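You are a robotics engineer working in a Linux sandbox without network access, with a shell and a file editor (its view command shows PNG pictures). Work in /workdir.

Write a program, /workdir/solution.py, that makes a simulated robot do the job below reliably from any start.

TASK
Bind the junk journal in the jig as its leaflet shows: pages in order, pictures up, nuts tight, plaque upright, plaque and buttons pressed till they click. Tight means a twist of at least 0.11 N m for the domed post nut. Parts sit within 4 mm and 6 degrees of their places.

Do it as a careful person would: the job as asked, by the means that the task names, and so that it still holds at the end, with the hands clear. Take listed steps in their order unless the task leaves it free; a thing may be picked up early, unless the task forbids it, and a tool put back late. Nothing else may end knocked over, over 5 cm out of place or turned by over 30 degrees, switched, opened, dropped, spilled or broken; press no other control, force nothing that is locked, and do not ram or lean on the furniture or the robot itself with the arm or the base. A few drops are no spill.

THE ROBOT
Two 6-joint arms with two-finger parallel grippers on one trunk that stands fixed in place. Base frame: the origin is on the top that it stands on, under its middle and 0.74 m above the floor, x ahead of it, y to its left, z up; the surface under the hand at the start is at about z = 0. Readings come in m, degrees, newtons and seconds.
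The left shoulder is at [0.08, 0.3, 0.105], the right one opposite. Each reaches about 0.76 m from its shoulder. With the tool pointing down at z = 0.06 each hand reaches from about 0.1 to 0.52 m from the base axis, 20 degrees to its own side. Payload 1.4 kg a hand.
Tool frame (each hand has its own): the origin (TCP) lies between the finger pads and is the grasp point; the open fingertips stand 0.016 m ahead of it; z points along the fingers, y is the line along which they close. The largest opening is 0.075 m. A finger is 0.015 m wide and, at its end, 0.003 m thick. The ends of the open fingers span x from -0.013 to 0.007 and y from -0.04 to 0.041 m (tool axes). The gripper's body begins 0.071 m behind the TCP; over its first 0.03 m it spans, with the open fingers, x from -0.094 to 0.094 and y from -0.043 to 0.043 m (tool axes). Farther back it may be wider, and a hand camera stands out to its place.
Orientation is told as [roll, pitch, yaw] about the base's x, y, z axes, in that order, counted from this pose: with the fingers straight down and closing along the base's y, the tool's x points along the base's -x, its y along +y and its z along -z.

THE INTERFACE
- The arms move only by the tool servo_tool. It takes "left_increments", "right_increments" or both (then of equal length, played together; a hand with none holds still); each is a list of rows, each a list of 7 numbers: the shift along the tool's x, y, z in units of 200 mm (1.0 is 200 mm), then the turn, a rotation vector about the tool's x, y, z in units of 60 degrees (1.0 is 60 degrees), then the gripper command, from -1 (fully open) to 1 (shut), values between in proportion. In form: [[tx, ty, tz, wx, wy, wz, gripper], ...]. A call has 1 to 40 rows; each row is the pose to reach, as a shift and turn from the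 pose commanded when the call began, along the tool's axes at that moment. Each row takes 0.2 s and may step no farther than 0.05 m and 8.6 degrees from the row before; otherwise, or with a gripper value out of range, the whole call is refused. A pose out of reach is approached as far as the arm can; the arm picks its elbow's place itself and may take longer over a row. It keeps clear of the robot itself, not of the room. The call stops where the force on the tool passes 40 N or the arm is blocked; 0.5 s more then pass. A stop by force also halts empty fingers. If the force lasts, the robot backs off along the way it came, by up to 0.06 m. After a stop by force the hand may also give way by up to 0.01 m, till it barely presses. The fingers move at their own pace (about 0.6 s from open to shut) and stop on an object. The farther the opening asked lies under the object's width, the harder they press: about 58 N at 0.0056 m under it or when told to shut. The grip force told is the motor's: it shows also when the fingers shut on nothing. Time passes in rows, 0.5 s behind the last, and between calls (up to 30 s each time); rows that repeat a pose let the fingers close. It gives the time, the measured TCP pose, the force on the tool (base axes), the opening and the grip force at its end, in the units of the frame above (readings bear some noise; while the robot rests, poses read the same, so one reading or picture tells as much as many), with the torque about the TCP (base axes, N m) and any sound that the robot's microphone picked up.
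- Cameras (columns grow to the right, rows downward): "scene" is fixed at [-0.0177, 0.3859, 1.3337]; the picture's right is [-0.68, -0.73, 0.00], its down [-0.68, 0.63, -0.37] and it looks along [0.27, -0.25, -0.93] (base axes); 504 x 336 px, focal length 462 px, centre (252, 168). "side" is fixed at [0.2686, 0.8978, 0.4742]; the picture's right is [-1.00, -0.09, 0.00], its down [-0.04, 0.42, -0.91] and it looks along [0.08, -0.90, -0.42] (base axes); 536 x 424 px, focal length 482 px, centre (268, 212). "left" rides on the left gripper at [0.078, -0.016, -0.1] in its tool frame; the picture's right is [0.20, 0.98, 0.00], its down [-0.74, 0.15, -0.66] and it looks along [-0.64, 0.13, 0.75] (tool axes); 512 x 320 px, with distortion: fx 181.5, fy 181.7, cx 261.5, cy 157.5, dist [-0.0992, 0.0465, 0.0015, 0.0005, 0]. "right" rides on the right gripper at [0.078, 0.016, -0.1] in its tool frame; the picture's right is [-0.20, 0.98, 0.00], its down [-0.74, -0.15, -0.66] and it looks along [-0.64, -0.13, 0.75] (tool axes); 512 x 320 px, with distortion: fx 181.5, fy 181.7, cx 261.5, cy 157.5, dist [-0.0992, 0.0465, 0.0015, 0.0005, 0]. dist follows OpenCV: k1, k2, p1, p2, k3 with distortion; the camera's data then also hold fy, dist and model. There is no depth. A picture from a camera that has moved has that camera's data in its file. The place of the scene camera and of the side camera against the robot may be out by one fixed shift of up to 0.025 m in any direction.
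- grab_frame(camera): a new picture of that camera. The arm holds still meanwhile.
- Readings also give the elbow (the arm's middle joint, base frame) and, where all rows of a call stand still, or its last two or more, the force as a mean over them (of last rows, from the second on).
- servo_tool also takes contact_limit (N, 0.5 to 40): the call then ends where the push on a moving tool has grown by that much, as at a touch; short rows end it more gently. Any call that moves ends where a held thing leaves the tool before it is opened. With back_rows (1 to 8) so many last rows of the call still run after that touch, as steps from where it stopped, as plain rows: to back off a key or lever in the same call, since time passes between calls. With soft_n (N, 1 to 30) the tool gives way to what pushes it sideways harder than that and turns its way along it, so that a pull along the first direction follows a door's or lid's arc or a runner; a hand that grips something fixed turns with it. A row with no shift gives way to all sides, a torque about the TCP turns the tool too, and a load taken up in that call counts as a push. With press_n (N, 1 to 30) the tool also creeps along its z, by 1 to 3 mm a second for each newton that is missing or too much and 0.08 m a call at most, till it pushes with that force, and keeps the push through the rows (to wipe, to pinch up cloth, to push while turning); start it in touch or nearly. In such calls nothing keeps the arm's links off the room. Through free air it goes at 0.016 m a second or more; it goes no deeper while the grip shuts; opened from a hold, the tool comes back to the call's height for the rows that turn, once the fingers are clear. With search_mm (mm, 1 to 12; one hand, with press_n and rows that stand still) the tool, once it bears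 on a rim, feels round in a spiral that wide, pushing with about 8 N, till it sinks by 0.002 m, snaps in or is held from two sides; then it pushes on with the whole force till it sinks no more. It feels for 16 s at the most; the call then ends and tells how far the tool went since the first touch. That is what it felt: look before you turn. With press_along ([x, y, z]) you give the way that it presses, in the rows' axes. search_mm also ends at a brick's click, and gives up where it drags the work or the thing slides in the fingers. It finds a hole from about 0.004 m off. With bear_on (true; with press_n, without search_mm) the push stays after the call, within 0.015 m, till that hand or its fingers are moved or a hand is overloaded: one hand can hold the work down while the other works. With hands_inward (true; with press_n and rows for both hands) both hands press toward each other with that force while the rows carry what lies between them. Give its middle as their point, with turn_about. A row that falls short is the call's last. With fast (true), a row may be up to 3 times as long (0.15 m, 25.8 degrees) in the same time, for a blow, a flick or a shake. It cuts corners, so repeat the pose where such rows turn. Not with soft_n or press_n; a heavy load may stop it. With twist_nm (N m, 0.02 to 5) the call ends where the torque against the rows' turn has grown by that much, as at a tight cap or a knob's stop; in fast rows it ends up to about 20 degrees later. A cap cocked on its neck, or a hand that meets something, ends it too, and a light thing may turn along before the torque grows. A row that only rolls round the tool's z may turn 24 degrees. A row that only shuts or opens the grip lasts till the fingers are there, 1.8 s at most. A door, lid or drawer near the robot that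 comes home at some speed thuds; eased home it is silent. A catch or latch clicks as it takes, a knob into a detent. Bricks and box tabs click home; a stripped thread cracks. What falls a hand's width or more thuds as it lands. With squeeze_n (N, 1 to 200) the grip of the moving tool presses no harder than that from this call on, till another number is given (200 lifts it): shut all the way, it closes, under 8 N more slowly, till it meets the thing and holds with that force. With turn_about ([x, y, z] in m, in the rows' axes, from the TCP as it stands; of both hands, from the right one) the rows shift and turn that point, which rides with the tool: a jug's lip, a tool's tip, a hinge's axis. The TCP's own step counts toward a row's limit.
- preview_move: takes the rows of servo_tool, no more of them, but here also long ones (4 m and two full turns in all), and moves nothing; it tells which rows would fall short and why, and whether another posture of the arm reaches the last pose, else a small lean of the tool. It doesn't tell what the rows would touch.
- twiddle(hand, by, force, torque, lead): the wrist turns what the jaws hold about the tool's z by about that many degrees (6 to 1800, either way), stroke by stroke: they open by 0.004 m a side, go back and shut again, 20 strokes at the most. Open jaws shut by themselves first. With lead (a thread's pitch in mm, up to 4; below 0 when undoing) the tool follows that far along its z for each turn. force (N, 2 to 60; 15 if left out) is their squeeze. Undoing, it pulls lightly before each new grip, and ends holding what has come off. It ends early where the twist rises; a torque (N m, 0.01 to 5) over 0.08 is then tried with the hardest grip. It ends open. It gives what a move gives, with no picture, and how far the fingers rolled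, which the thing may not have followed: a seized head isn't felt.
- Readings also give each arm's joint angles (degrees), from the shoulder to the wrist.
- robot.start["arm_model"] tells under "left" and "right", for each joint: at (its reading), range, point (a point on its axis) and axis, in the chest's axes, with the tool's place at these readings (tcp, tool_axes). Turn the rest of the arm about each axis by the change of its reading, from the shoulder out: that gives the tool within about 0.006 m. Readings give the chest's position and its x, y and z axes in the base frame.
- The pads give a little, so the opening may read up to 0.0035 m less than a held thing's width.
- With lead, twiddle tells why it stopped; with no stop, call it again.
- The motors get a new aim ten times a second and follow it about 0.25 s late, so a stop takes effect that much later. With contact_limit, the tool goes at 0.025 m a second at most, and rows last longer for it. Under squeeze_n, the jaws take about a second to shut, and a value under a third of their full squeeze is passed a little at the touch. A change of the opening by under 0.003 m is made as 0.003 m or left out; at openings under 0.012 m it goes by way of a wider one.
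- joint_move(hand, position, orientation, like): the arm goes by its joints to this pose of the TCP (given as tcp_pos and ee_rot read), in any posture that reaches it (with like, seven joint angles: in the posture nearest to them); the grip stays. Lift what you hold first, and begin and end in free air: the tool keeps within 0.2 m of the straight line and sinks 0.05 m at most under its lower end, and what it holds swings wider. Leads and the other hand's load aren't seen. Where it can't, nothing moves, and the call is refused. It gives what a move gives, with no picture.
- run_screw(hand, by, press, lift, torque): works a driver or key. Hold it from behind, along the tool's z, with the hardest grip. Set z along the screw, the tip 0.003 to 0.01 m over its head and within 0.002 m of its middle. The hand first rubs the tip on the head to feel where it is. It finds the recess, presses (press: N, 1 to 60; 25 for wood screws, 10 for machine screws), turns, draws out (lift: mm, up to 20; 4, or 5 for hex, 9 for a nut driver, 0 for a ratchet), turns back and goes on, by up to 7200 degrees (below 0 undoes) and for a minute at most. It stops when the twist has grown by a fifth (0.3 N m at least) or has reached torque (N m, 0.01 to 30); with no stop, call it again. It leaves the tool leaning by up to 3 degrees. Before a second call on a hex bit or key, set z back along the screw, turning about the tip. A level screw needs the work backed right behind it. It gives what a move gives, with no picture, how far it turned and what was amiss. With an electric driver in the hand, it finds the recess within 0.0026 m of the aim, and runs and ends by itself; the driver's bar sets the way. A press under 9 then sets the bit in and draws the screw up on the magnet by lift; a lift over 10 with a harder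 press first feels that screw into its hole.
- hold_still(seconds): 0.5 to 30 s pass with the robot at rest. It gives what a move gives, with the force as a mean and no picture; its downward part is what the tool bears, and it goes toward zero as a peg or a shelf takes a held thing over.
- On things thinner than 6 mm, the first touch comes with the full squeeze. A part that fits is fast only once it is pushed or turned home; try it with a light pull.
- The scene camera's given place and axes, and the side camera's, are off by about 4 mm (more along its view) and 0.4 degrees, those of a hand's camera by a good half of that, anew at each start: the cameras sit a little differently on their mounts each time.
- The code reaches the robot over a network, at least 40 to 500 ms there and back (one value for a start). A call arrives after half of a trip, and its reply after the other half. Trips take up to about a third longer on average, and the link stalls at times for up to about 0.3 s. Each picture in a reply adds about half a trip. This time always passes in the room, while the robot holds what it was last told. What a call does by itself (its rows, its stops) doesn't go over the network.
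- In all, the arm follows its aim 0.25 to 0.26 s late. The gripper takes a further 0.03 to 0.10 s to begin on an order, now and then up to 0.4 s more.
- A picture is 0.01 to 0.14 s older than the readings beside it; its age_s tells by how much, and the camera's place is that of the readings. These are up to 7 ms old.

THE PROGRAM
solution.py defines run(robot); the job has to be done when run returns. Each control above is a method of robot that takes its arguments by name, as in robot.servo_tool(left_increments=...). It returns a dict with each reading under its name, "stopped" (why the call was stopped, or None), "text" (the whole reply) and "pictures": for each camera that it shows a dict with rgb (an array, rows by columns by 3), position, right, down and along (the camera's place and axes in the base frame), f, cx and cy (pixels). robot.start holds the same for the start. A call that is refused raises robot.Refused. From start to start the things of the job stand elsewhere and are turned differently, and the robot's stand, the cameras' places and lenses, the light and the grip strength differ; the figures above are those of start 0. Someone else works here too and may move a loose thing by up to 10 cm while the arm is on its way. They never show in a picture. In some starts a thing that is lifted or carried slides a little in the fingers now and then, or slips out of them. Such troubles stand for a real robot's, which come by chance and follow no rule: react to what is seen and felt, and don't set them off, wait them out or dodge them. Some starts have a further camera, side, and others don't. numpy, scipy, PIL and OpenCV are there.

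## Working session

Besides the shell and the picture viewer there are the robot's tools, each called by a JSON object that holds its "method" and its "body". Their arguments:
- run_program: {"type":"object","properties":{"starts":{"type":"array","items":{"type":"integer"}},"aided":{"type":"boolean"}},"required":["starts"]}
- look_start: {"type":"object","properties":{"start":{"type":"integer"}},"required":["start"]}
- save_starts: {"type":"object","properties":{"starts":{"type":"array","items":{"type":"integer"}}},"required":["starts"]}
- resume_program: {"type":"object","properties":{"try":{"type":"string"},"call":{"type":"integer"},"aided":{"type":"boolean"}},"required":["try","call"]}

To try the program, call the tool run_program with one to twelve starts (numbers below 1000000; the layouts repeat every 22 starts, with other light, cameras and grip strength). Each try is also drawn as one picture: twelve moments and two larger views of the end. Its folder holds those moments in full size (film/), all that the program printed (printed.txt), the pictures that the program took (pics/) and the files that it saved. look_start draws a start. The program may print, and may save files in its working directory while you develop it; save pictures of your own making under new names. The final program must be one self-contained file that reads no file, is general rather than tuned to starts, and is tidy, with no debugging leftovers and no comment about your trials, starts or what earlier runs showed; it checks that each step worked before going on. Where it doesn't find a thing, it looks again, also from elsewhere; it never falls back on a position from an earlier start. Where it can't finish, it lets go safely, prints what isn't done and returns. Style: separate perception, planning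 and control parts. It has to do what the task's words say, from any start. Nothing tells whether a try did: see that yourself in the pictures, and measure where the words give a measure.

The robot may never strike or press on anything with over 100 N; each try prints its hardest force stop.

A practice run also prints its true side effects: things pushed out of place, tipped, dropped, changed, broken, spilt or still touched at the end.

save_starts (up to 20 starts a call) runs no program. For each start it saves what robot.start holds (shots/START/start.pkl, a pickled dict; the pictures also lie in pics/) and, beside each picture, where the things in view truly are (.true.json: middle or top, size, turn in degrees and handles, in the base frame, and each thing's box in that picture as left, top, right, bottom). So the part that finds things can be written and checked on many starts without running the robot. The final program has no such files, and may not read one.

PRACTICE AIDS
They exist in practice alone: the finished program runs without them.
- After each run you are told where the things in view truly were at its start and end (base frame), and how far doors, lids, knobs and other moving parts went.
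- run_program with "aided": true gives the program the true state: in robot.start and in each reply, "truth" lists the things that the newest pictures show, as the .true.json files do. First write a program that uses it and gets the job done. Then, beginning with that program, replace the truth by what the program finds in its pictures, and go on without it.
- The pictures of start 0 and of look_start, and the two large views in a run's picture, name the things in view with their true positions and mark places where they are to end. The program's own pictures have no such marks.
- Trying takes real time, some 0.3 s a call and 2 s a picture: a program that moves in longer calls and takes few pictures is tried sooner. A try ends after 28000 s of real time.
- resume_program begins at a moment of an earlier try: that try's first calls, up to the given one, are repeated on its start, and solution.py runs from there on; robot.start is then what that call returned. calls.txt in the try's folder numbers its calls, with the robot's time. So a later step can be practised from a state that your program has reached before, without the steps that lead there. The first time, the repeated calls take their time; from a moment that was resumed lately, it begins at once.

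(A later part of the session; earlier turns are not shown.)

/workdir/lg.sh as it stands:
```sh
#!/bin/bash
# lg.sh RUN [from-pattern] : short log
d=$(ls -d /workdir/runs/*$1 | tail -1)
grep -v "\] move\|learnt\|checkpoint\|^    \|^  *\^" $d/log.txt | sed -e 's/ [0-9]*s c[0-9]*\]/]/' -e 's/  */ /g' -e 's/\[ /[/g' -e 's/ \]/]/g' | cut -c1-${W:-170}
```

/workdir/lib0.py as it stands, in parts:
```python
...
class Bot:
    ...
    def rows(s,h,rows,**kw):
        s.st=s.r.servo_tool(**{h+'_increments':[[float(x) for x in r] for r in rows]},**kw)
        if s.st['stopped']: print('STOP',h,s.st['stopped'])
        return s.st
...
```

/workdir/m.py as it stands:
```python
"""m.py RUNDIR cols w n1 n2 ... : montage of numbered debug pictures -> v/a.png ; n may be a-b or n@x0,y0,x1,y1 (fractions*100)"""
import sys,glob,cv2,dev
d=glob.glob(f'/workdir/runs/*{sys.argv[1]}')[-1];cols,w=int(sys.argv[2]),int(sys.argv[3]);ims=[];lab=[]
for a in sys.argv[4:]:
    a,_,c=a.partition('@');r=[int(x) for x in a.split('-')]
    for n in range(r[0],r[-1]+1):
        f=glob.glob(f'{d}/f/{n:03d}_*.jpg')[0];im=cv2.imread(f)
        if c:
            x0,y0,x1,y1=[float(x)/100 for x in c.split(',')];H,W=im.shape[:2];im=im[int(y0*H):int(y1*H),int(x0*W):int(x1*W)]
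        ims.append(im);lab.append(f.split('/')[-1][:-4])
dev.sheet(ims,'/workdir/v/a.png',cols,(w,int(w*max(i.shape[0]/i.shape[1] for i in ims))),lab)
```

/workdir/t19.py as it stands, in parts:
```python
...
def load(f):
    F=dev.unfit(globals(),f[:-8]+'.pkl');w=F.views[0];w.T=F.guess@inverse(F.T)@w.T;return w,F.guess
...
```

```bash
cd /workdir && cat > t41.py <<'E'
import pickle,numpy as np
np.set_printoptions(precision=2,suppress=True,linewidth=150)
R=[c for c in pickle.load(open('/tmp/rows.pkl','rb')) if c['ok'] and c['rim']>-5]
A=[];b=[]
for c in R:
    a=np.radians(c['yaw']);x=np.array([np.cos(a),np.sin(a)]);y=np.array([np.sin(a),-np.cos(a)])
    post=c['kind'] in('strip','washer','nut');s=1 if c['hand']=='left' else -1
    ys=np.median([k['h'][1] for k in R if k['run']==c['run']])
    for k in (0,1):
        e=np.eye(2)[k]
        A.append([*(e*post),*(e*(not post)),x[k],y[k],y[k]*s,x[k]*(c['rim']+1.2),y[k]*(c['h'][1]-ys)]);b.append(c['land'][k])
A=np.array(A);b=np.array(b);p,*_=np.linalg.lstsq(A,b,rcond=None);r=b-A@p
print('post xy, stud xy, tool x, tool y, tool y*s, rim, inhand y');print(p);print(np.sqrt(np.diag(np.linalg.inv(A.T@A)))*r.std());print(b.std(),np.sqrt((b**2).mean()),r.std())
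# aim -> landed
import collections
D=collections.defaultdict(list)
for c in pickle.load(open('/tmp/rows.pkl','rb')):
    P=np.array(c['p']);d=(P[:,1]-P[:,0])
    miss=d[:,2]>-1.2
    if miss.sum()>=3: print(c['run'][-2:],c['n'],c['kind'][:3],'first',d[0,:2],'bias',d[miss][1:,:2].mean(0),'sd',d[miss][1:,:2].std(0),'z',d[miss][:,2].mean().round(1),'aim sd',P[:,0,:2].std(0), 'land sd',P[miss][:,1,:2].std(0))
E
python t41.py; grep -n "^POSTS\|^STUDS\|^POST_TOP\|^COVER\|^PAGE" src/*.py; sed -n '/^def jig_shape/,/^def [a-z_]*(/p;/^def stack_pose/,/^def/p;/^def cover_shape/,/^def/p' src/c_things.py
```

```text
post xy, stud xy, tool x, tool y, tool y*s, rim, inhand y
[ 0.16 -0.32  0.35 -0.1  -0.53 -0.38 -0.04  0.16  0.98]
[0.18 0.16 0.19 0.18 0.14 0.15 0.13 0.09 0.28]
1.0277509972668157 1.0298762844586347 0.7583163069800187
44 144 was first [0.9 0.4] bias [0.75 0.25] sd [0.15 0.05] z 0.1 aim sd [0.35 0.5 ] land sd [0.54 0.17]
44 150 was first [0.8 0.1] bias [ 0.81 -0.54] sd [0.49 0.71] z 0.1 aim sd [1.07 0.79] land sd [0.8  0.67]
44 152 was first [ 0.3 -0.3] bias [ 0.63 -0.7 ] sd [0.17 0.33] z -0.2 aim sd [0.85 0.51] land sd [0.53 0.26]
44 164 nut first [ 0.1 -0.3] bias [ 0.84 -0.96] sd [0.29 0.58] z 0.2 aim sd [0.51 0.45] land sd [0.33 0.56]
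44 172 nut first [ 0.1 -0.4] bias [ 0.56 -0.77] sd [0.47 0.33] z 0.2 aim sd [1.   1.22] land sd [1.37 1.23]
44 174 nut first [ 0.6 -1.4] bias [ 0.44 -1.01] sd [0.26 0.7 ] z 0.2 aim sd [0.79 0.63] land sd [0.8  1.04]
44 176 nut first [ 0.4 -0.4] bias [ 0.45 -1.09] sd [0.46 0.52] z 0.1 aim sd [0.91 0.66] land sd [0.88 0.51]
44 182 nut first [-0.3 -0. ] bias [ 0.2 -0.8] sd [0.4 0.3] z 0.1 aim sd [0.71 0.78] land sd [0.78 0.67]
44 194 but first [-0.1 -0.8] bias [ 0.73 -0.7 ] sd [0.17 0.16] z -0.1 aim sd [0.51 0.57] land sd [0.57 0.41]
47 163 was first [ 1.3 -1.6] bias [ 1.3 -0.8] sd [0.43 0.4 ] z 0.0 aim sd [0.44 0.2 ] land sd [0.7 0.6]
47 195 nut first [ 1.3 -2. ] bias [1.94 0.03] sd [0.35 0.48] z 0.5 aim sd [0.28 0.08] land sd [0.31 0.79]
47 197 nut first [ 1.  -1.9] bias [ 1.3 -1.6] sd [0.22 0.23] z 0.4 aim sd [0.17 0.18] land sd [0.12 0.28]
47 199 nut first [ 4.9 -3.1] bias [ 6.52 -1.45] sd [0.79 0.54] z 0.3 aim sd [0. 0.] land sd [0.91 0.73]
48 140 str first [ 1.5 -0.7] bias [ 1.97 -1.23] sd [0.33 0.39] z -0.1 aim sd [0.08 0.08] land sd [0.31 0.36]
48 152 was first [ 0.7 -0.2] bias [ 0.53 -1.14] sd [0.63 0.81] z 0.0 aim sd [0.53 0.92] land sd [0.53 0.55]
48 194 but first [ 1.  -0.9] bias [ 1.29 -1.59] sd [0.23 0.52] z 0.1 aim sd [0.26 0.17] land sd [0.33 0.49]
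49 157 was first [1.1 0.1] bias [ 0.85 -0.35] sd [0.46 0.58] z -0.1 aim sd [0.6  1.06] land sd [0.82 0.63]
49 159 was first [ 0.3 -0.3] bias [ 0.4  -1.05] sd [0.26 0.81] z -0.1 aim sd [0.69 0.72] land sd [0.77 0.57]
49 161 was first [ 0.3 -0.1] bias [ 0.54 -1.41] sd [0.28 0.17] z -0.4 aim sd [0.84 0.64] land sd [0.25 0.55]
50 203 nut first [ 1.6 -0.6] bias [1.66 0.44] sd [0.31 0.51] z 0.1 aim sd [0.36 0.19] land sd [0.38 0.49]
50 224 pla first [1.5 0.3] bias [1.71 0.4 ] sd [0.29 0.24] z 0.2 aim sd [0.34 0.1 ] land sd [0.32 0.27]
52 153 was first [ 1.2 -0.7] bias [ 1.8  -1.56] sd [0.56 0.55] z -0.1 aim sd [0.26 0.38] land sd [0.47 0.35]
52 155 was first [ 0.8 -0.5] bias [ 1.02 -2.47] sd [0.17 0.36] z -1.1 aim sd [0.16 0.16] land sd [0.27 0.34]
52 157 was first [ 0.3 -0.7] bias [ 1.39 -1.69] sd [0.44 0.63] z -0.1 aim sd [0.3  0.26] land sd [0.49 0.6 ]
53 177 but first [ 1.7 -1.2] bias [ 1.71 -1.36] sd [0.28 0.16] z 0.1 aim sd [0.06 0.08] land sd [0.27 0.14]
53 179 but first [ 2.6 -0.7] bias [ 1.82 -1.13] sd [0.57 0.27] z -0.0 aim sd [0.26 0.28] land sd [0.65 0.3 ]
54 184 pla first [-1.5  0.5] bias [-0.34 -0.17] sd [0.42 0.29] z 0.6 aim sd [0.92 1.  ] land sd [1.26 1.11]
src/c_things.py:9:COVER_SIZE = np.array([0.142, 0.102, 0.004])
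src/c_things.py:10:PAGE_SIZE = np.array([0.136, 0.096, 0.001])
src/c_things.py:12:POSTS = np.array([[-0.04, 0.038, 0.0], [0.04, 0.038, 0.0]])
src/c_things.py:13:STUDS = np.array([[0.028, -0.01, 0.0], [-0.008, -0.01, 0.0], [-0.04, -0.01, 0.0]])
def jig_shape(laid=()):
    """The jig with the back cover, its posts, and the sheets that lie on it."""
    fences = [((0, 0.0554), (0.12, 0.0086)), ((0, -0.0554), (0.12, 0.0086)),
              ((0.0754, 0), (0.0086, 0.08)), ((-0.0754, 0), (0.0086, 0.08))]
    top = stack_top(laid)
    shape = [Block((0, 0, JIG_SIZE[2] / 2), JIG_SIZE, WOOD), Block((0, 0, LINING - 0.002), COVER_SIZE, MAROON, LEDGER)]
    shape += [Block((*at, 0.042), (*size, 0.004), DARK_WOOD) for at, size in fences]
    shape += [post_solid(post, top) for post in POSTS]
    if laid:
        name, size = laid[-1], (*sheet_size(laid[-1])[:2], top - LINING)
        middle = (0, (POSTS - sheet_holes(name))[0, 1], (top + LINING) / 2)
        shape.append(Block(middle, size, LEDGER, SHEETS[name], edges=name == "cover"))
    if "cover" in laid:
        shape += [Block((0, -0.0111, top), (0.121, 0.0652, 1e-4), GOLD), Block((0, 0.0239, top), (0.123, 0.0048, 2e-4), CARD)]
        shape += [stud_solid(stud, top) for stud in STUDS]
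    return shape


def post_solid(post, top):
```

```bash
cd /workdir && cat src/c_things.py
```

```text
# =============================================================================
# Perception: the things of the job
# =============================================================================

TABLE, WOOD, DARK_WOOD, BRASS = (185, 175, 158), (185, 130, 80), (80, 55, 45), (150, 110, 45)
LEDGER, CARD, MAROON, GOLD = (190, 175, 130), (215, 205, 190), (60, 22, 28), (200, 160, 80)

JIG_SIZE = np.array([0.1628, 0.1226, 0.04])
COVER_SIZE = np.array([0.142, 0.102, 0.004])
PAGE_SIZE = np.array([0.136, 0.096, 0.001])
LINING, POST_TOP, POST_DIAMETER = 0.044, 0.071, 0.0045
POSTS = np.array([[-0.04, 0.038, 0.0], [0.04, 0.038, 0.0]])
STUDS = np.array([[0.028, -0.01, 0.0], [-0.008, -0.01, 0.0], [-0.04, -0.01, 0.0]])

SHEETS = {"ledger": LEDGER, "green": (30, 95, 55), "yellow": (200, 170, 45), "blue": (50, 70, 110),
          "purple": (75, 40, 125), "pink": (205, 140, 160), "red": (135, 25, 30), "cover": (75, 24, 34)}
LEAFLET_ORDER = ["blue", "ledger", "red", "green", "ledger", "pink", "ledger", "yellow", "purple", "ledger", "cover"]
SLOTS = ["ledger"] * 4 + ["green", "yellow", "blue", "purple", "pink", "red", "cover"]
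SLOT_PITCH, SLOT_RISE, LEAN = 0.0254, 0.004, 6.0
RACK_SIZE = np.array([0.286, 0.116, 0.045])


def sheet_size(name):
    return COVER_SIZE if name == "cover" else PAGE_SIZE


def sheet_holes(name):
    return POSTS if name == "cover" else POSTS - 0.002 * Y


def sheet_solid(name, T=np.eye(4), shade=1.0):
    """A page or the front cover: x runs to its top, y to its holes, z out of its picture."""
    kind, back = (Block, SHEETS[name]) if name == "cover" else (Card, LEDGER if name == "ledger" else CARD)
    return kind(T[:3, 3], sheet_size(name), shade * np.array(back), tuple(shade * c for c in SHEETS[name]), T[:3, :3])


def sheet_shape(name):
    """A sheet with its holes and the border that is printed on it."""
    size = sheet_size(name)
    face = size[2] / 2 * Z
    shape = [sheet_solid(name)] + [Round(hole + side * face, 0.0057, 2e-5, UNKNOWN) for hole in sheet_holes(name) for side in (-1, 1)]
    if name in ("green", "blue", "purple", "red"):
        shape.append(Frame(face, (size - 0.0054) * [1, 1, 0], UNKNOWN))
    if name == "blue":
        shape.append(Block(face, (*(size[:2] - 0.0125), 1e-5), CARD))
    return shape


def sheet_corners(name):
    return np.array(list(itertools.product((-1, 0, 1), (-1, 1), (0,)))) * sheet_size(name) / 2


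def stack_top(laid):
    return LINING + sum(sheet_size(name)[2] for name in laid)


def jig_shape(laid=()):
    """The jig with the back cover, its posts, and the sheets that lie on it."""
    fences = [((0, 0.0554), (0.12, 0.0086)), ((0, -0.0554), (0.12, 0.0086)),
              ((0.0754, 0), (0.0086, 0.08)), ((-0.0754, 0), (0.0086, 0.08))]
    top = stack_top(laid)
    shape = [Block((0, 0, JIG_SIZE[2] / 2), JIG_SIZE, WOOD), Block((0, 0, LINING - 0.002), COVER_SIZE, MAROON, LEDGER)]
    shape += [Block((*at, 0.042), (*size, 0.004), DARK_WOOD) for at, size in fences]
    shape += [post_solid(post, top) for post in POSTS]
    if laid:
        name, size = laid[-1], (*sheet_size(laid[-1])[:2], top - LINING)
        middle = (0, (POSTS - sheet_holes(name))[0, 1], (top + LINING) / 2)
        shape.append(Block(middle, size, LEDGER, SHEETS[name], edges=name == "cover"))
    if "cover" in laid:
        shape += [Block((0, -0.0111, top), (0.121, 0.0652, 1e-4), GOLD), Block((0, 0.0239, top), (0.123, 0.0048, 2e-4), CARD)]
        shape += [stud_solid(stud, top) for stud in STUDS]
    return shape


def post_solid(post, top):
    return Round(post + (POST_TOP + top) / 2 * Z, POST_DIAMETER, POST_TOP - top, BRASS)


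def stud_solid(stud, top):
    return Round(stud + (top + 0.0004) * Z, 0.0093, 0.0005, (85, 62, 25))


def slot_pose(slot, lean=LEAN):
    """Where a sheet stands in the rack's frame."""
    foot = pose(((slot - 5) * SLOT_PITCH, 0, 0.006 + slot * SLOT_RISE), turn(Y, lean - 90))
    return foot @ pose(X * sheet_size(SLOTS[slot])[0] / 2)


def upright_in(slot):
    """Where a sheet stands free of both walls of its slot."""
    return pose(0.001 * X) @ slot_pose(slot, 0.0)


def rack_shape(leans):
    """The rack with the sheets that are left in it; `leans` maps their slots to their lean."""
    wedge = Wedge((0, 0, RACK_SIZE[2] / 2), RACK_SIZE, SLOT_RISE / SLOT_PITCH, (85, 52, 38))
    return [wedge] + [sheet_solid(SLOTS[slot], slot_pose(slot, lean), 0.7) for slot, lean in leans.items()]


def find_on_table(view, shape, area, yaws, pixels):
    """The best fit of a shape that stands somewhere in the area, or None."""
    loose = freedoms((0.008, 0.008, 0.003), (0, 0, 3))
    fits = [Fit([view], shape, T, loose, behind=TABLE).search(300) for T in scan(view, shape, area, yaws, TABLE, pixels)]
    return max(fits, key=lambda fit: fit.support.sum(), default=None)


def level(T, height=0.0):
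    """The pose set level at that height."""
    return flat_pose((T[0, 3], T[1, 3], height), yaw_of(T))


def locate_jig(view, bench, shift=0.003, degrees=0.7, around=()):
    """Fits the jig, given the doubt about the camera's pose."""
    loose = camera_freedoms(view, bench.jig, shift, degrees)
    fit = Fit([view], jig_shape(bench.laid), bench.jig, loose, [*bench.solids()[1:], *around], TABLE)
    return fit.search(3000 if shift > 0.005 else 700)


def locate_rack(view, bench, shift=0.002):
    """Fits the rack, given the doubt about its place."""
    loose = np.vstack([freedoms((shift, shift, 0), (0, 0, 250 * shift)), camera_freedoms(view, bench.rack, 0.002, 0.5)])
    return Fit([view], rack_shape(bench.leans), bench.rack, loose, bench.solids()[:1], TABLE).search(1000)


def locate_in_rack(view, bench, rack, slot):
    """Fits one sheet, which may lean either way in its slot, given the rack's pose as this view shows it."""
    name, rest = SLOTS[slot], {k: lean for k, lean in bench.leans.items() if k != slot}
    loose = freedoms((0.0005, 0.0015, 0.001), (0, 4, 0), pivot=-X * sheet_size(name)[0] / 2)
    return Fit([view], [sheet_solid(name, shade=0.7)], rack @ slot_pose(slot, bench.leans[slot]), loose,
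               [(rack, rack_shape(rest))]).search(500)


def locate_held(view, name, guess, pinch, slip, doubt, around=()):
    """Fits a sheet held at `pinch` (its own frame), which may have slid by `slip`; the hand's place is in `doubt`."""
    loose = freedoms((slip, slip, doubt), (400 * doubt, 400 * doubt, 700 * slip), pivot=pinch)
    return Fit([view], sheet_shape(name), guess, loose, around).search(1500 if slip > 0.002 else 600)
```

```bash
cd /workdir && cat src/h_sheets.py; W=190 ./lg.sh 024_start45 | awk '/AGAIN/{f=1} f' | head -60
```

```text
# =============================================================================
# The job: pages and cover
# =============================================================================


class Watch:
    """A hand that stands still over the jig, its camera's pose fixed by the jig itself."""

    def __init__(self, place, arm):
        view = arm.look()
        fit = locate_jig(view, place.bench)
        show(fit, "jig")  #DBG
        if fit.match > GOOD_MATCH - 0.08:
            place.learn(arm, view, fit)
        self.arm, self.drift = arm, view.T @ inverse(arm.tool @ arm.model.mount)

    def look(self):
        view = self.arm.look()
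        view.T = self.drift @ view.T
        return view


class Sheet:
    """Brings one sheet from the rack onto the posts."""

    def __init__(self, place, name):
        self.place, self.bench, self.arms, self.name = place, place.bench, place.arms, name
        self.slot = min(slot for slot in self.bench.leans if SLOTS[slot] == name)
        self.hold = self.wanted = self.tilt = self.layer = self.watch = self.push = None
        self.picks, self.lays = [], 0

    @property
    def holder(self):
        return self.arms[self.hold.hand]

    def taken(self, hold):
        self.hold = hold
        self.holder.load = sheet_balls(self.name, inverse(hold.T))

    def let_go(self, width):
        self.holder.grip(width)
        self.holder.load, self.hold = NO_BALLS, None

    def bind(self):
        persist(self.pick, self.leave_in_rack, 5)
        persist(self.lay, self.lift_clear, 5)
        persist(self.push_down, lambda: self.place.back_off(self.layer), 3)
        self.bench.laid.append(self.name)

    def leave_in_rack(self):
        """After a pick that failed: lets the sheet be, and looks anew where the rack is."""
        if self.slot in self.bench.leans:
            if self.hold:
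                self.let_go(SHEET_OPENING)
            for arm in (self.arms[hold.hand] for hold in self.picks[-1:]):
                arm.grip(SHEET_OPENING)
                self.place.back_off(arm)
                self.place.travel(arm, PARKED, open_rack=True)
            self.place.find_rack()

    def lift_clear(self):
        """After a pass or a lay that failed: parts the hands, and lifts the sheet off the posts."""
        if self.hold is None:
            return
        holder, free = self.holder, self.arms[other(self.hold.hand)]
        free.grip(0.02)
        self.place.back_off(free)
        holder.check_load()
        if holder.tool[2, 3] < POST_TOP + 0.025:
            holder.glide(shifted(holder.tool, 0.025 * Z), free=False)

    def pick(self):
        bench = self.bench
        if self.hold:
            return
        (hold, way_out), (self.wanted, self.tilt) = plan_sheet(self.place.rig.models, bench, self.slot, self.picks)
        self.picks.append(hold)
        arm = self.arms[hold.hand]
        ready = backed(bench.sheet_in(self.slot) @ hold.T)
        arm.grip(SHEET_OPENING)
        self.place.make_way(arm, [ready, *(bench.rack @ upright_in(self.slot) @ T @ hold.T for T in (pose(), way_out))])
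        self.place.travel(arm, arm.model.joints(ready), open_rack=True)
        view = arm.look()
        rack = locate_rack(view, bench)
        show(rack, "rack")  #DBG
        fit = locate_in_rack(view, bench, rack.T, self.slot)
        show(fit, "slot", self.slot)  #DBG
        if min(rack.match, fit.match + 0.05) < GOOD_MATCH:
            raise Trouble(f"the {self.name} sheet isn't where it was")
        bench.rack, sheet = level(rack.T), fit.T
        arm.glide(backed(sheet @ hold.T, 0.03))
        arm.glide(sheet @ hold.T, step=0.005)
        arm.grip(0)
        if not arm.holding or arm.opening > sheet_size(self.name)[2] + 0.002:
            raise Trouble(f"the fingers missed the {self.name} sheet")
        self.taken(Hold(arm.hand, clamped(inverse(sheet) @ arm.tool)))
        upright = rack.T @ upright_in(self.slot)
        self.draw_out(upright)
        del bench.leans[self.slot]
        arm.glide(upright @ way_out @ self.hold.T, step=0.012)
        show_view(arm.look(), "out")  #DBG

    def draw_out(self, upright):
        """Lifts the sheet from its slot, rocking it where it rubs, and never pulling hard enough to lift the rack."""
        arm = self.holder
        arm.glide(upright @ pose(0.002 * X) @ self.hold.T, step=0.004, free=False)
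        rocks = 0
        while rocks < 8:
            risen = (inverse(upright) @ arm.tool @ inverse(self.hold.T))[0, 3]
            note("risen", risen, "rocks", rocks)  #DBG
            if risen > SLOT_LIFT - 0.004:
                return
            lifted = upright @ pose((risen + 0.012) * X)
            twists = [1.5 + rocks / 3, -1.5 - rocks / 3, 0] if rocks else [0]
            arm.glide(*(lifted @ pose(R=turn(X, twist)) @ self.hold.T for twist in twists), step=0.003, free=False)
            rocks = rocks + 1 if norm(arm.shortfall) > 0.006 else 0
        raise Trouble(f"the {self.name} sheet sticks in its slot")

    def locate(self, view, slip, doubt):
        """Finds the held sheet in a picture, also if it has slid in the fingers."""
        guess, pinch = self.holder.tool @ inverse(clamped(self.hold.T)), self.hold.T[:3, 3]
        fit = locate_held(view, self.name, guess, pinch, slip, doubt)
        if fit.match < GOOD_MATCH + 0.1:
            fit = max(fit, locate_held(view, self.name, guess, pinch, 0.01, doubt), key=lambda fit: fit.match)
        show(fit, "held_" + self.name)  #DBG
        if fit.match < GOOD_MATCH - 0.05:
            raise Trouble(f"the {self.name} sheet isn't seen in the {self.hold.hand} hand")
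        return fit.T

    def pass_on(self, holds):
        giver, taker = self.holder, self.arms[other(self.hold.hand)]
        near = {hand: arm.q for hand, arm in self.arms.items()}
        sheet, hold = plan_pass(self.place.rig.models, self.bench, self.name, self.hold, holds, near)
        self.place.travel(giver, giver.model.joints(sheet @ self.hold.T))
        taker.grip(0.02)
        sheet = giver.tool @ inverse(self.hold.T)
        ready = taker.model.joints(backed(sheet @ hold.T))
        eye = unit((taker.model.tool(ready) @ taker.model.mount - sheet)[:3, 3])
        points = apply(sheet, [0 * Z, *sheet_corners(self.name)])
        sights = [Sight(points, eye + 1.5 * side * sheet[:3, 2], 25, (0.15, 0.22)) for side in (-1, 1)]
        sheet = self.locate(self.place.look_from(taker, sights, ready), 0.004, 0.002)
        self.taken(Hold(giver.hand, clamped(inverse(sheet) @ giver.tool)))
        self.place.travel(taker, taker.model.joints(backed(sheet @ hold.T)), make_way=False)
        taker.glide(sheet @ hold.T, step=0.006)
        taker.grip(0)
        if not taker.holding:
            raise Trouble(f"the {taker.hand} hand missed the {self.name} sheet")
        self.let_go(0.02)
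        self.taken(Hold(taker.hand, clamped(inverse(sheet) @ taker.tool)))
        giver.withdraw(0.045)

    def over(self, height, tilt, aside=(0, 0)):
        """The tool's pose that has the holes on the posts' lines at that height."""
        return shifted(over_posts(self.bench, self.name, height, tilt), (*aside, 0)) @ self.hold.T

    def suits(self):
        """Whether the sheet is held about as the lay needs it."""
        shift, degrees = apart(self.hold.T, self.wanted.T)
        return self.hold.hand == self.wanted.hand and shift < 0.009 and degrees < 8

    def lay(self):
        if self.hold is None:
            return
        self.lays += 1
        for passes in range(5):
            if self.suits() and (passes or self.lays % 2):
                break
            self.pass_on(next_holds(self.name, self.hold, self.wanted))
        self.layer, tilt = self.holder, self.tilt
        self.push = plan_push(self.layer.model, self.bench, self.over(POST_TOP + 0.005, tilt))
        self.watch = self.take_up_watch(tilt, self.push)
        self.thread(self.watch, tilt)
        self.let_go(0.01 + sheet_size(self.name)[2])
        self.layer.withdraw(0.032)
        self.layer.glide(shifted(self.layer.tool, 0.025 * Z))

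    def take_up_watch(self, tilt, push):
        """Puts the free hand's camera over the posts, and then the sheet under it."""
        place, bench, layer, watcher = self.place, self.bench, self.holder, self.arms[other(self.hold.hand)]
        high, hover = POST_TOP + 0.03, POST_TOP + 0.005
        postures = layer.model.joints(np.array([self.over(high, tilt), self.over(hover, tilt), push[0]]))
        if not joint_room(postures).min() > 0:
            raise Trouble(f"the {self.name} sheet can't be brought over the posts in this hold")
        place.travel(layer, waiting_posture(Space(layer.model, layer.carried, obstacles(bench)), bench, postures[0]))
        there = np.vstack([layer.balls()]
                          + [np.vstack(arm_balls(layer.model, q, hand_balls(layer.hand, 0.02))) for q in postures])
        points = apply(over_posts(bench, self.name, hover, tilt), [0.013 * Y, *POSTS, *POSTS, *sheet_corners(self.name)])
        sight = Sight(np.vstack([points, jig_points(bench)]), Z + 0.15 * Y, 12, (0.14, 0.22))
        space = Space(watcher.model, hand_balls(watcher.hand, 0), obstacles(bench, jig_top=high + 0.005), there)
        watcher.grip(0.0)
        place.travel(watcher, best_viewpoint(space, watcher.q, [sight]))
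        watch = Watch(place, watcher)
        place.travel(layer, postures[0], make_way=False, jig_top=stack_top(bench.laid))
        return watch

    def holes(self, watch, slip=0.0015):
        """Where the held sheet's holes are, from the posts' feet."""
        sheet = self.locate(watch.look(), slip, 0.0012)
        self.taken(Hold(self.hold.hand, inverse(sheet) @ self.holder.tool))
        holes = apply(inverse(self.bench.jig) @ sheet, sheet_holes(self.name) - sheet_size(self.name)[2] / 2 * Z) - POSTS
        note("holes", (holes.ravel() * 1e3).round(1))  #DBG
        return holes

    def thread(self, watch, tilt):
        """Lowers the sheet onto the posts, and stirs it round on their tips till both are through."""
        layer, hover, low = self.holder, POST_TOP + 0.004 + stagger(tilt), release_height(self.bench, tilt)
        self.holes(watch, 0.004)
        for _ in range(4):
            for _ in range(5):
                layer.glide(self.over(hover + 0.008, tilt), step=0.005)
                layer.glide(self.over(hover, tilt), step=0.002)
                if np.linalg.norm(self.holes(watch)[:, :2], axis=1).max() < 0.0011:
                    break
            for radius in (0, 0.0012, 0.002, 0.003):
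                circle = [radius * turn(Z, angle)[:2, 1] for angle in range(0, 405, 45) if radius]
                layer.glide(*(self.over(low, tilt, aside) for aside in (*circle, (0, 0))), step=0.0015, free=False)
                holes = self.holes(watch)
                if holes[:, 2].max() < POST_TOP - 0.0025 and np.linalg.norm(holes[:, :2], axis=1).max() < 0.002:
                    return
        raise Trouble(f"the {self.name} sheet doesn't go onto the posts")

    def push_down(self):
        """Pushes the sheet down the posts with shut fingers, and checks by touch and by sight that it lies there."""
        arm, (above, down) = self.layer, self.push
        arm.grip(0.0)
        self.place.travel(arm, arm.model.joints(above), make_way=False, jig_top=POST_TOP)
        arm.glide(down, step=0.005, free=False)
        note("push short", (arm.shortfall * 1e3).round(1))  #DBG
        short = -arm.shortfall[2]
        arm.glide(above)
        flat = over_posts(self.bench, self.name, stack_top(self.bench.laid), (0, 0))
        fit = Fit([self.watch.look()], sheet_shape(self.name), flat, freedoms((0.001, 0.001, 0.001), (0.5, 0.5, 0.7))).search(500)
        show(fit, "laid", self.name, (apply(inverse(self.bench.jig) @ fit.T, sheet_holes(self.name)) - POSTS).ravel() * 1000)  #DBG
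        if short > 0.009 or fit.match < 0.1:
            raise Trouble(f"the {self.name} sheet doesn't lie flat on the stack")
[393] AGAIN the ledger sheet sticks in its slot 
[399] #84 findrack match 0.45/419 d [-1.3 9.1 1.5] [0.4 0.3 0.1]
[403] #85 rack match 0.56/341 d [-2.9 -0.6 -0.2] [-0. 0.2 -0.1]
[403] #86 slot match 0.36/94 d [-0. 0. 5.5] [0. -4.7 -0.] 2
[407] risen 0.001 rocks 0
[408] risen 0.001 rocks 1
[409] risen 0.001 rocks 2
[410] risen 0.002 rocks 3
[411] risen 0.001 rocks 4
[412] risen 0.001 rocks 5
[413] risen 0.002 rocks 6
[414] risen 0.002 rocks 7
[415] AGAIN the ledger sheet sticks in its slot 
[421] #87 findrack match 0.40/426 d [-0. 8.2 2.5] [0.3 0.2 0.5]
[425] #88 rack match 0.33/293 d [-1.5 -4.6 3.2] [0.2 0.3 -0.5]
[425] #89 slot match 0.21/83 d [-0. -0.7 5.7] [0. -4.4 0.] 2
[425] AGAIN the ledger sheet isn't where it was 
[430] #90 findrack match 0.39/418 d [0. -0.6 2.3] [0.3 0.2 -0.1]
[434] #91 rack match 0.54/342 d [-3.4 -0. -0.2] [0.1 0.2 -0.1]
[434] #92 slot match 0.38/94 d [-0. 0. 5.2] [-0. -4.6 0.] 2
[438] risen 0.001 rocks 0
[439] risen 0.001 rocks 1
[440] risen 0.001 rocks 2
[441] risen 0.001 rocks 3
[442] risen 0.002 rocks 4
[443] risen 0.002 rocks 5
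[444] risen 0.002 rocks 6
[445] risen 0.002 rocks 7
[446] AGAIN the ledger sheet sticks in its slot 
[452] #93 findrack match 0.39/418 d [-0.4 7.5 2.6] [0.4 0.2 -0.4]
[455] #94 rack match 0.40/273 d [1.2 -2.2 1.1] [0.2 -0.1 -0.7]
[455] #95 slot match 0.50/80 d [0. -0. 6.1] [-0. -4.6 -0.] 2
[459] risen 0.000 rocks 0
[460] risen 0.003 rocks 1
[461] risen 0.007 rocks 2
[462] risen 0.010 rocks 3
[463] risen 0.012 rocks 4
[464] risen 0.016 rocks 5
[465] risen 0.019 rocks 6
[466] risen 0.032 rocks 0
[468] #96 out
[472] #97 held_ledger match 0.47/158 d [-0.3 -2.6 3.4] [-0.6 0.1 -9.5]
[481] #98 jig match 0.46/444 d [-0.5 0.7 -0.5] [-0.1 -0. 0.1]
[483] #99 held_ledger match 0.59/167 d [1.2 -1.4 -0.4] [-0. 0.1 -0.4]
[483] holes [-1.7 -0.2 99.5 -1.7 -0.9 98.4]
[486] #100 held_ledger match 0.67/151 d [-1.2 -0.6 0.9] [-0.2 0. -0.3]
[486] holes [-0.3 -0.6 77.6 -0.3 -0.8 76.9]
[488] #101 held_ledger match 0.60/144 d [-0.4 -0. 0.9] [-0.3 0. -0.1]
[488] holes [0.8 0.4 63.8 0.8 0.4 64.7]
[494] push short [-1. 0.7 -1.5]
[496] #102 laid match 0.54/148 d [-0.1 0.2 1.1] [-0. 0. 0.1] ledger [-0.2 0.1 51.6 -0.2 0.2 51.5]
[500] #103 rack match 0.06/360 d [3.6 1.5 -0.2] [0.1 -0.1 0.4]
[500] #104 slot match 0.17/89 d [0. 0.1 -3.] [0. 2.4 -0.] 5
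[500] AGAIN the yellow sheet isn't where it was 
[505] #105 findrack match 0.12/370 d [-15.2 6. 0.9] [0.1 0.3 0.1]
[507] #106 findrack match 0.26/322 d [0.3 -0.4 0.6] [0. 0. -1.1]
[509] #107 findrack match 0.18/241 d [0.3 -3.2 -1.6] [0. 0. -1.3]
[511] #108 findrack match 0.25/274 d [-0.3 -2.4 1.] [0. 0. 3.4]
[511] GAVE UP Traceback (most recent call last):
 File "/workdir/src/f_control.py", line 17, in persist
```

View /workdir/runs/024_start45/film.png

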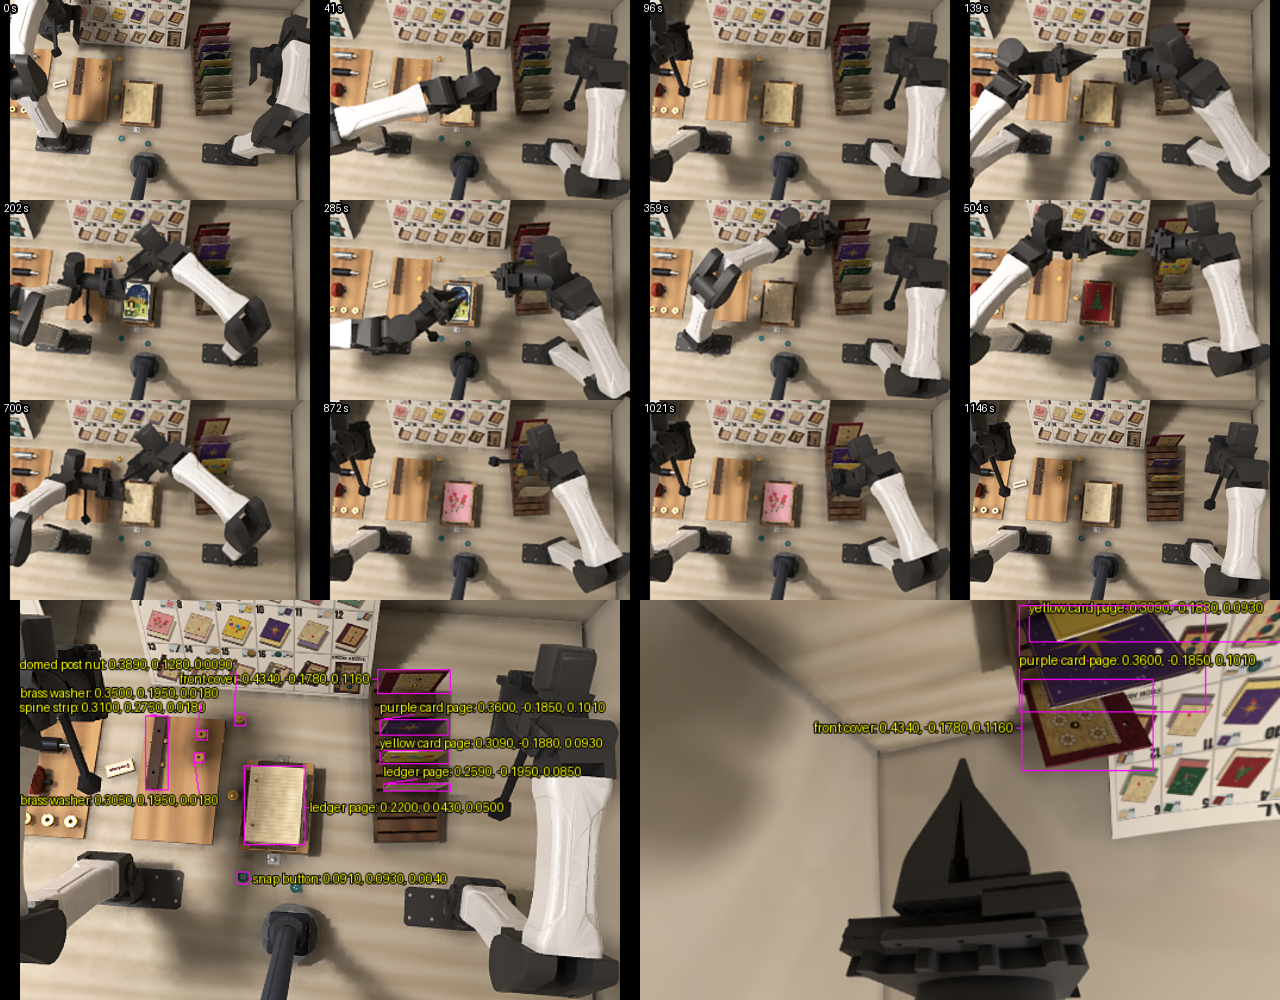

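```bash
cd /workdir && python m.py 024_start45 3 520 86 89 95 96 103 106; sed -n '/^4[5-6][0-9] /p' runs/024_start45/replies.txt | cut -c1-200; grep -n "^40[5-9] \|^41[0-4] " runs/024_start45/replies.txt | cut -c1-190
```

```text
450 servo_tool left {'left_increments': 20} t 993.1 stop None p [0.3224, 0.2977, 0.2325] F [2.1, -1.0, -1.2] M [0.02, 0.0, -0.07] o 0.0139 0.1 []
451 servo_tool right {'right_increments': 25} t 998.9 stop None p [0.3505, -0.2163, 0.234] F [1.0, 0.4, 1.0] M [-0.06, 0.06, -0.05] o 0.0139 0.2 []
453 servo_tool right {'right_increments': 2} t 1001.8 stop None p [0.3505, -0.2162, 0.2339] F [0.8, 0.2, 1.9] M [-0.01, 0.08, -0.04] o 0.0139 0.0 []
454 servo_tool right {'right_increments': 16} t 1005.6 stop None p [0.2674, -0.1833, 0.1796] F [-1.1, 0.4, -0.2] M [-0.06, -0.04, 0.01] o 0.0139 0.1 []
456 servo_tool right {'right_increments': 2} t 1006.9 stop None p [0.2574, -0.1801, 0.1759] F [3.5, -1.4, 2.2] M [0.02, 0.04, 0.05] o 0.0139 0.2 []
457 servo_tool right {'right_increments': 6} t 1008.8 stop None p [0.2549, -0.1635, 0.1501] F [3.8, 0.0, 2.9] M [-0.07, 0.01, 0.05] o 0.0139 0.0 []
458 servo_tool right {'right_increments': 2} t 1009.9 stop None p [0.2538, -0.1636, 0.1496] F [1.8, 0.6, 1.1] M [-0.04, 0.02, 0.14] o 0.0 59.3 []
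459 servo_tool right {'right_increments': 1} t 1010.7 stop None p [0.2523, -0.1638, 0.1499] F [3.5, -0.7, 1.6] M [0.04, 0.18, 0.11] o 0.0 59.6 []
460 servo_tool right {'right_increments': 4} t 1012.1 stop None p [0.2528, -0.1628, 0.1528] F [-2.6, -1.4, -10.1] M [0.44, 0.07, 0.09] o 0.0 59.5 []
461 servo_tool right {'right_increments': 7} t 1014.1 stop None p [0.2521, -0.1631, 0.1563] F [-2.1, -0.3, -9.3] M [0.3, 0.08, -0.03] o 0.0 59.4 []
462 servo_tool right {'right_increments': 8} t 1016.3 stop None p [0.2504, -0.1631, 0.1591] F [-2.4, -0.7, -9.9] M [0.32, 0.15, -0.02] o 0.0 59.5 []
463 servo_tool right {'right_increments': 8} t 1018.5 stop None p [0.2482, -0.1634, 0.1615] F [-0.7, 0.5, -8.1] M [0.37, 0.16, -0.06] o 0.0 59.4 []
464 servo_tool right {'right_increments': 11} t 1021.3 stop None p [0.2477, -0.1631, 0.165] F [-2.1, 0.0, -9.8] M [0.39, 0.17, -0.08] o 0.0 59.3 []
465 servo_tool right {'right_increments': 11} t 1024.1 stop None p [0.2469, -0.1639, 0.1686] F [-1.2, -0.1, -8.4] M [0.34, 0.12, -0.15] o 0.0 59.3 []
466 servo_tool right {'right_increments': 12} t 1027.1 stop None p [0.2528, -0.1637, 0.1814] F [-0.7, 0.3, -1.3] M [-0.01, -0.04, -0.01] o 0.0 61.0 []
467 servo_tool right {'right_increments': 11} t 1029.9 stop None p [0.2381, -0.0453, 0.2223] F [-0.9, -3.0, -3.0] M [0.02, 0.0, 0.02] o 0.0 60.3 []
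469 servo_tool right {'right_increments': 22} t 1035.2 stop None p [0.295, 0.0208, 0.3216] F [0.2, 0.2, 1.8] M [0.01, -0.06, -0.04] o 0.0 59.9 []
327:405 servo_tool left {'left_increments': 7} t 883.9 stop None p [0.2581, -0.1769, 0.1453] F [-1.6, 3.1, -0.9] M [0.02, -0.01, 0.01] o 0.0143 0.2 []
328:406 servo_tool left {'left_increments': 2} t 885.1 stop None p [0.2584, -0.1772, 0.1458] F [-0.6, 3.4, -0.2] M [0.02, -0.05, -0.14] o 0.0003 57.6 []
329:407 servo_tool left {'left_increments': 1} t 885.9 stop None p [0.258, -0.1773, 0.1467] F [1.7, -2.4, -0.3] M [-0.05, 0.16, -0.13] o 0.0003 56.8 []
330:408 servo_tool left {'left_increments': 4} t 887.3 stop None p [0.2575, -0.1761, 0.1474] F [0.0, 1.1, -4.4] M [-0.5, 0.07, -0.14] o 0.0003 57.3 []
331:409 servo_tool left {'left_increments': 7} t 889.3 stop None p [0.2572, -0.1763, 0.1477] F [1.9, -2.9, -0.4] M [0.02, 0.08, -0.15] o 0.0003 57.3 []
332:410 servo_tool left {'left_increments': 8} t 891.5 stop None p [0.257, -0.1759, 0.1483] F [3.3, -2.8, -0.4] M [0.08, 0.1, -0.21] o 0.0003 57.1 []
333:411 servo_tool left {'left_increments': 8} t 893.6 stop None p [0.2562, -0.1754, 0.1479] F [1.4, -1.4, -1.2] M [-0.02, 0.05, -0.18] o 0.0003 57.2 []
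334:412 servo_tool left {'left_increments': 11} t 896.5 stop None p [0.2561, -0.175, 0.148] F [1.8, -1.3, -1.2] M [0.04, 0.09, -0.14] o 0.0003 57.4 []
335:413 servo_tool left {'left_increments': 11} t 899.2 stop None p [0.2555, -0.1747, 0.1485] F [3.2, -3.7, 0.7] M [0.1, 0.12, -0.14] o 0.0003 56.9 []
336:414 servo_tool left {'left_increments': 12} t 902.2 stop None p [0.2557, -0.1736, 0.1489] F [1.3, -2.4, -0.4] M [0.13, 0.09, -0.1] o 0.0003 57.2 []
```

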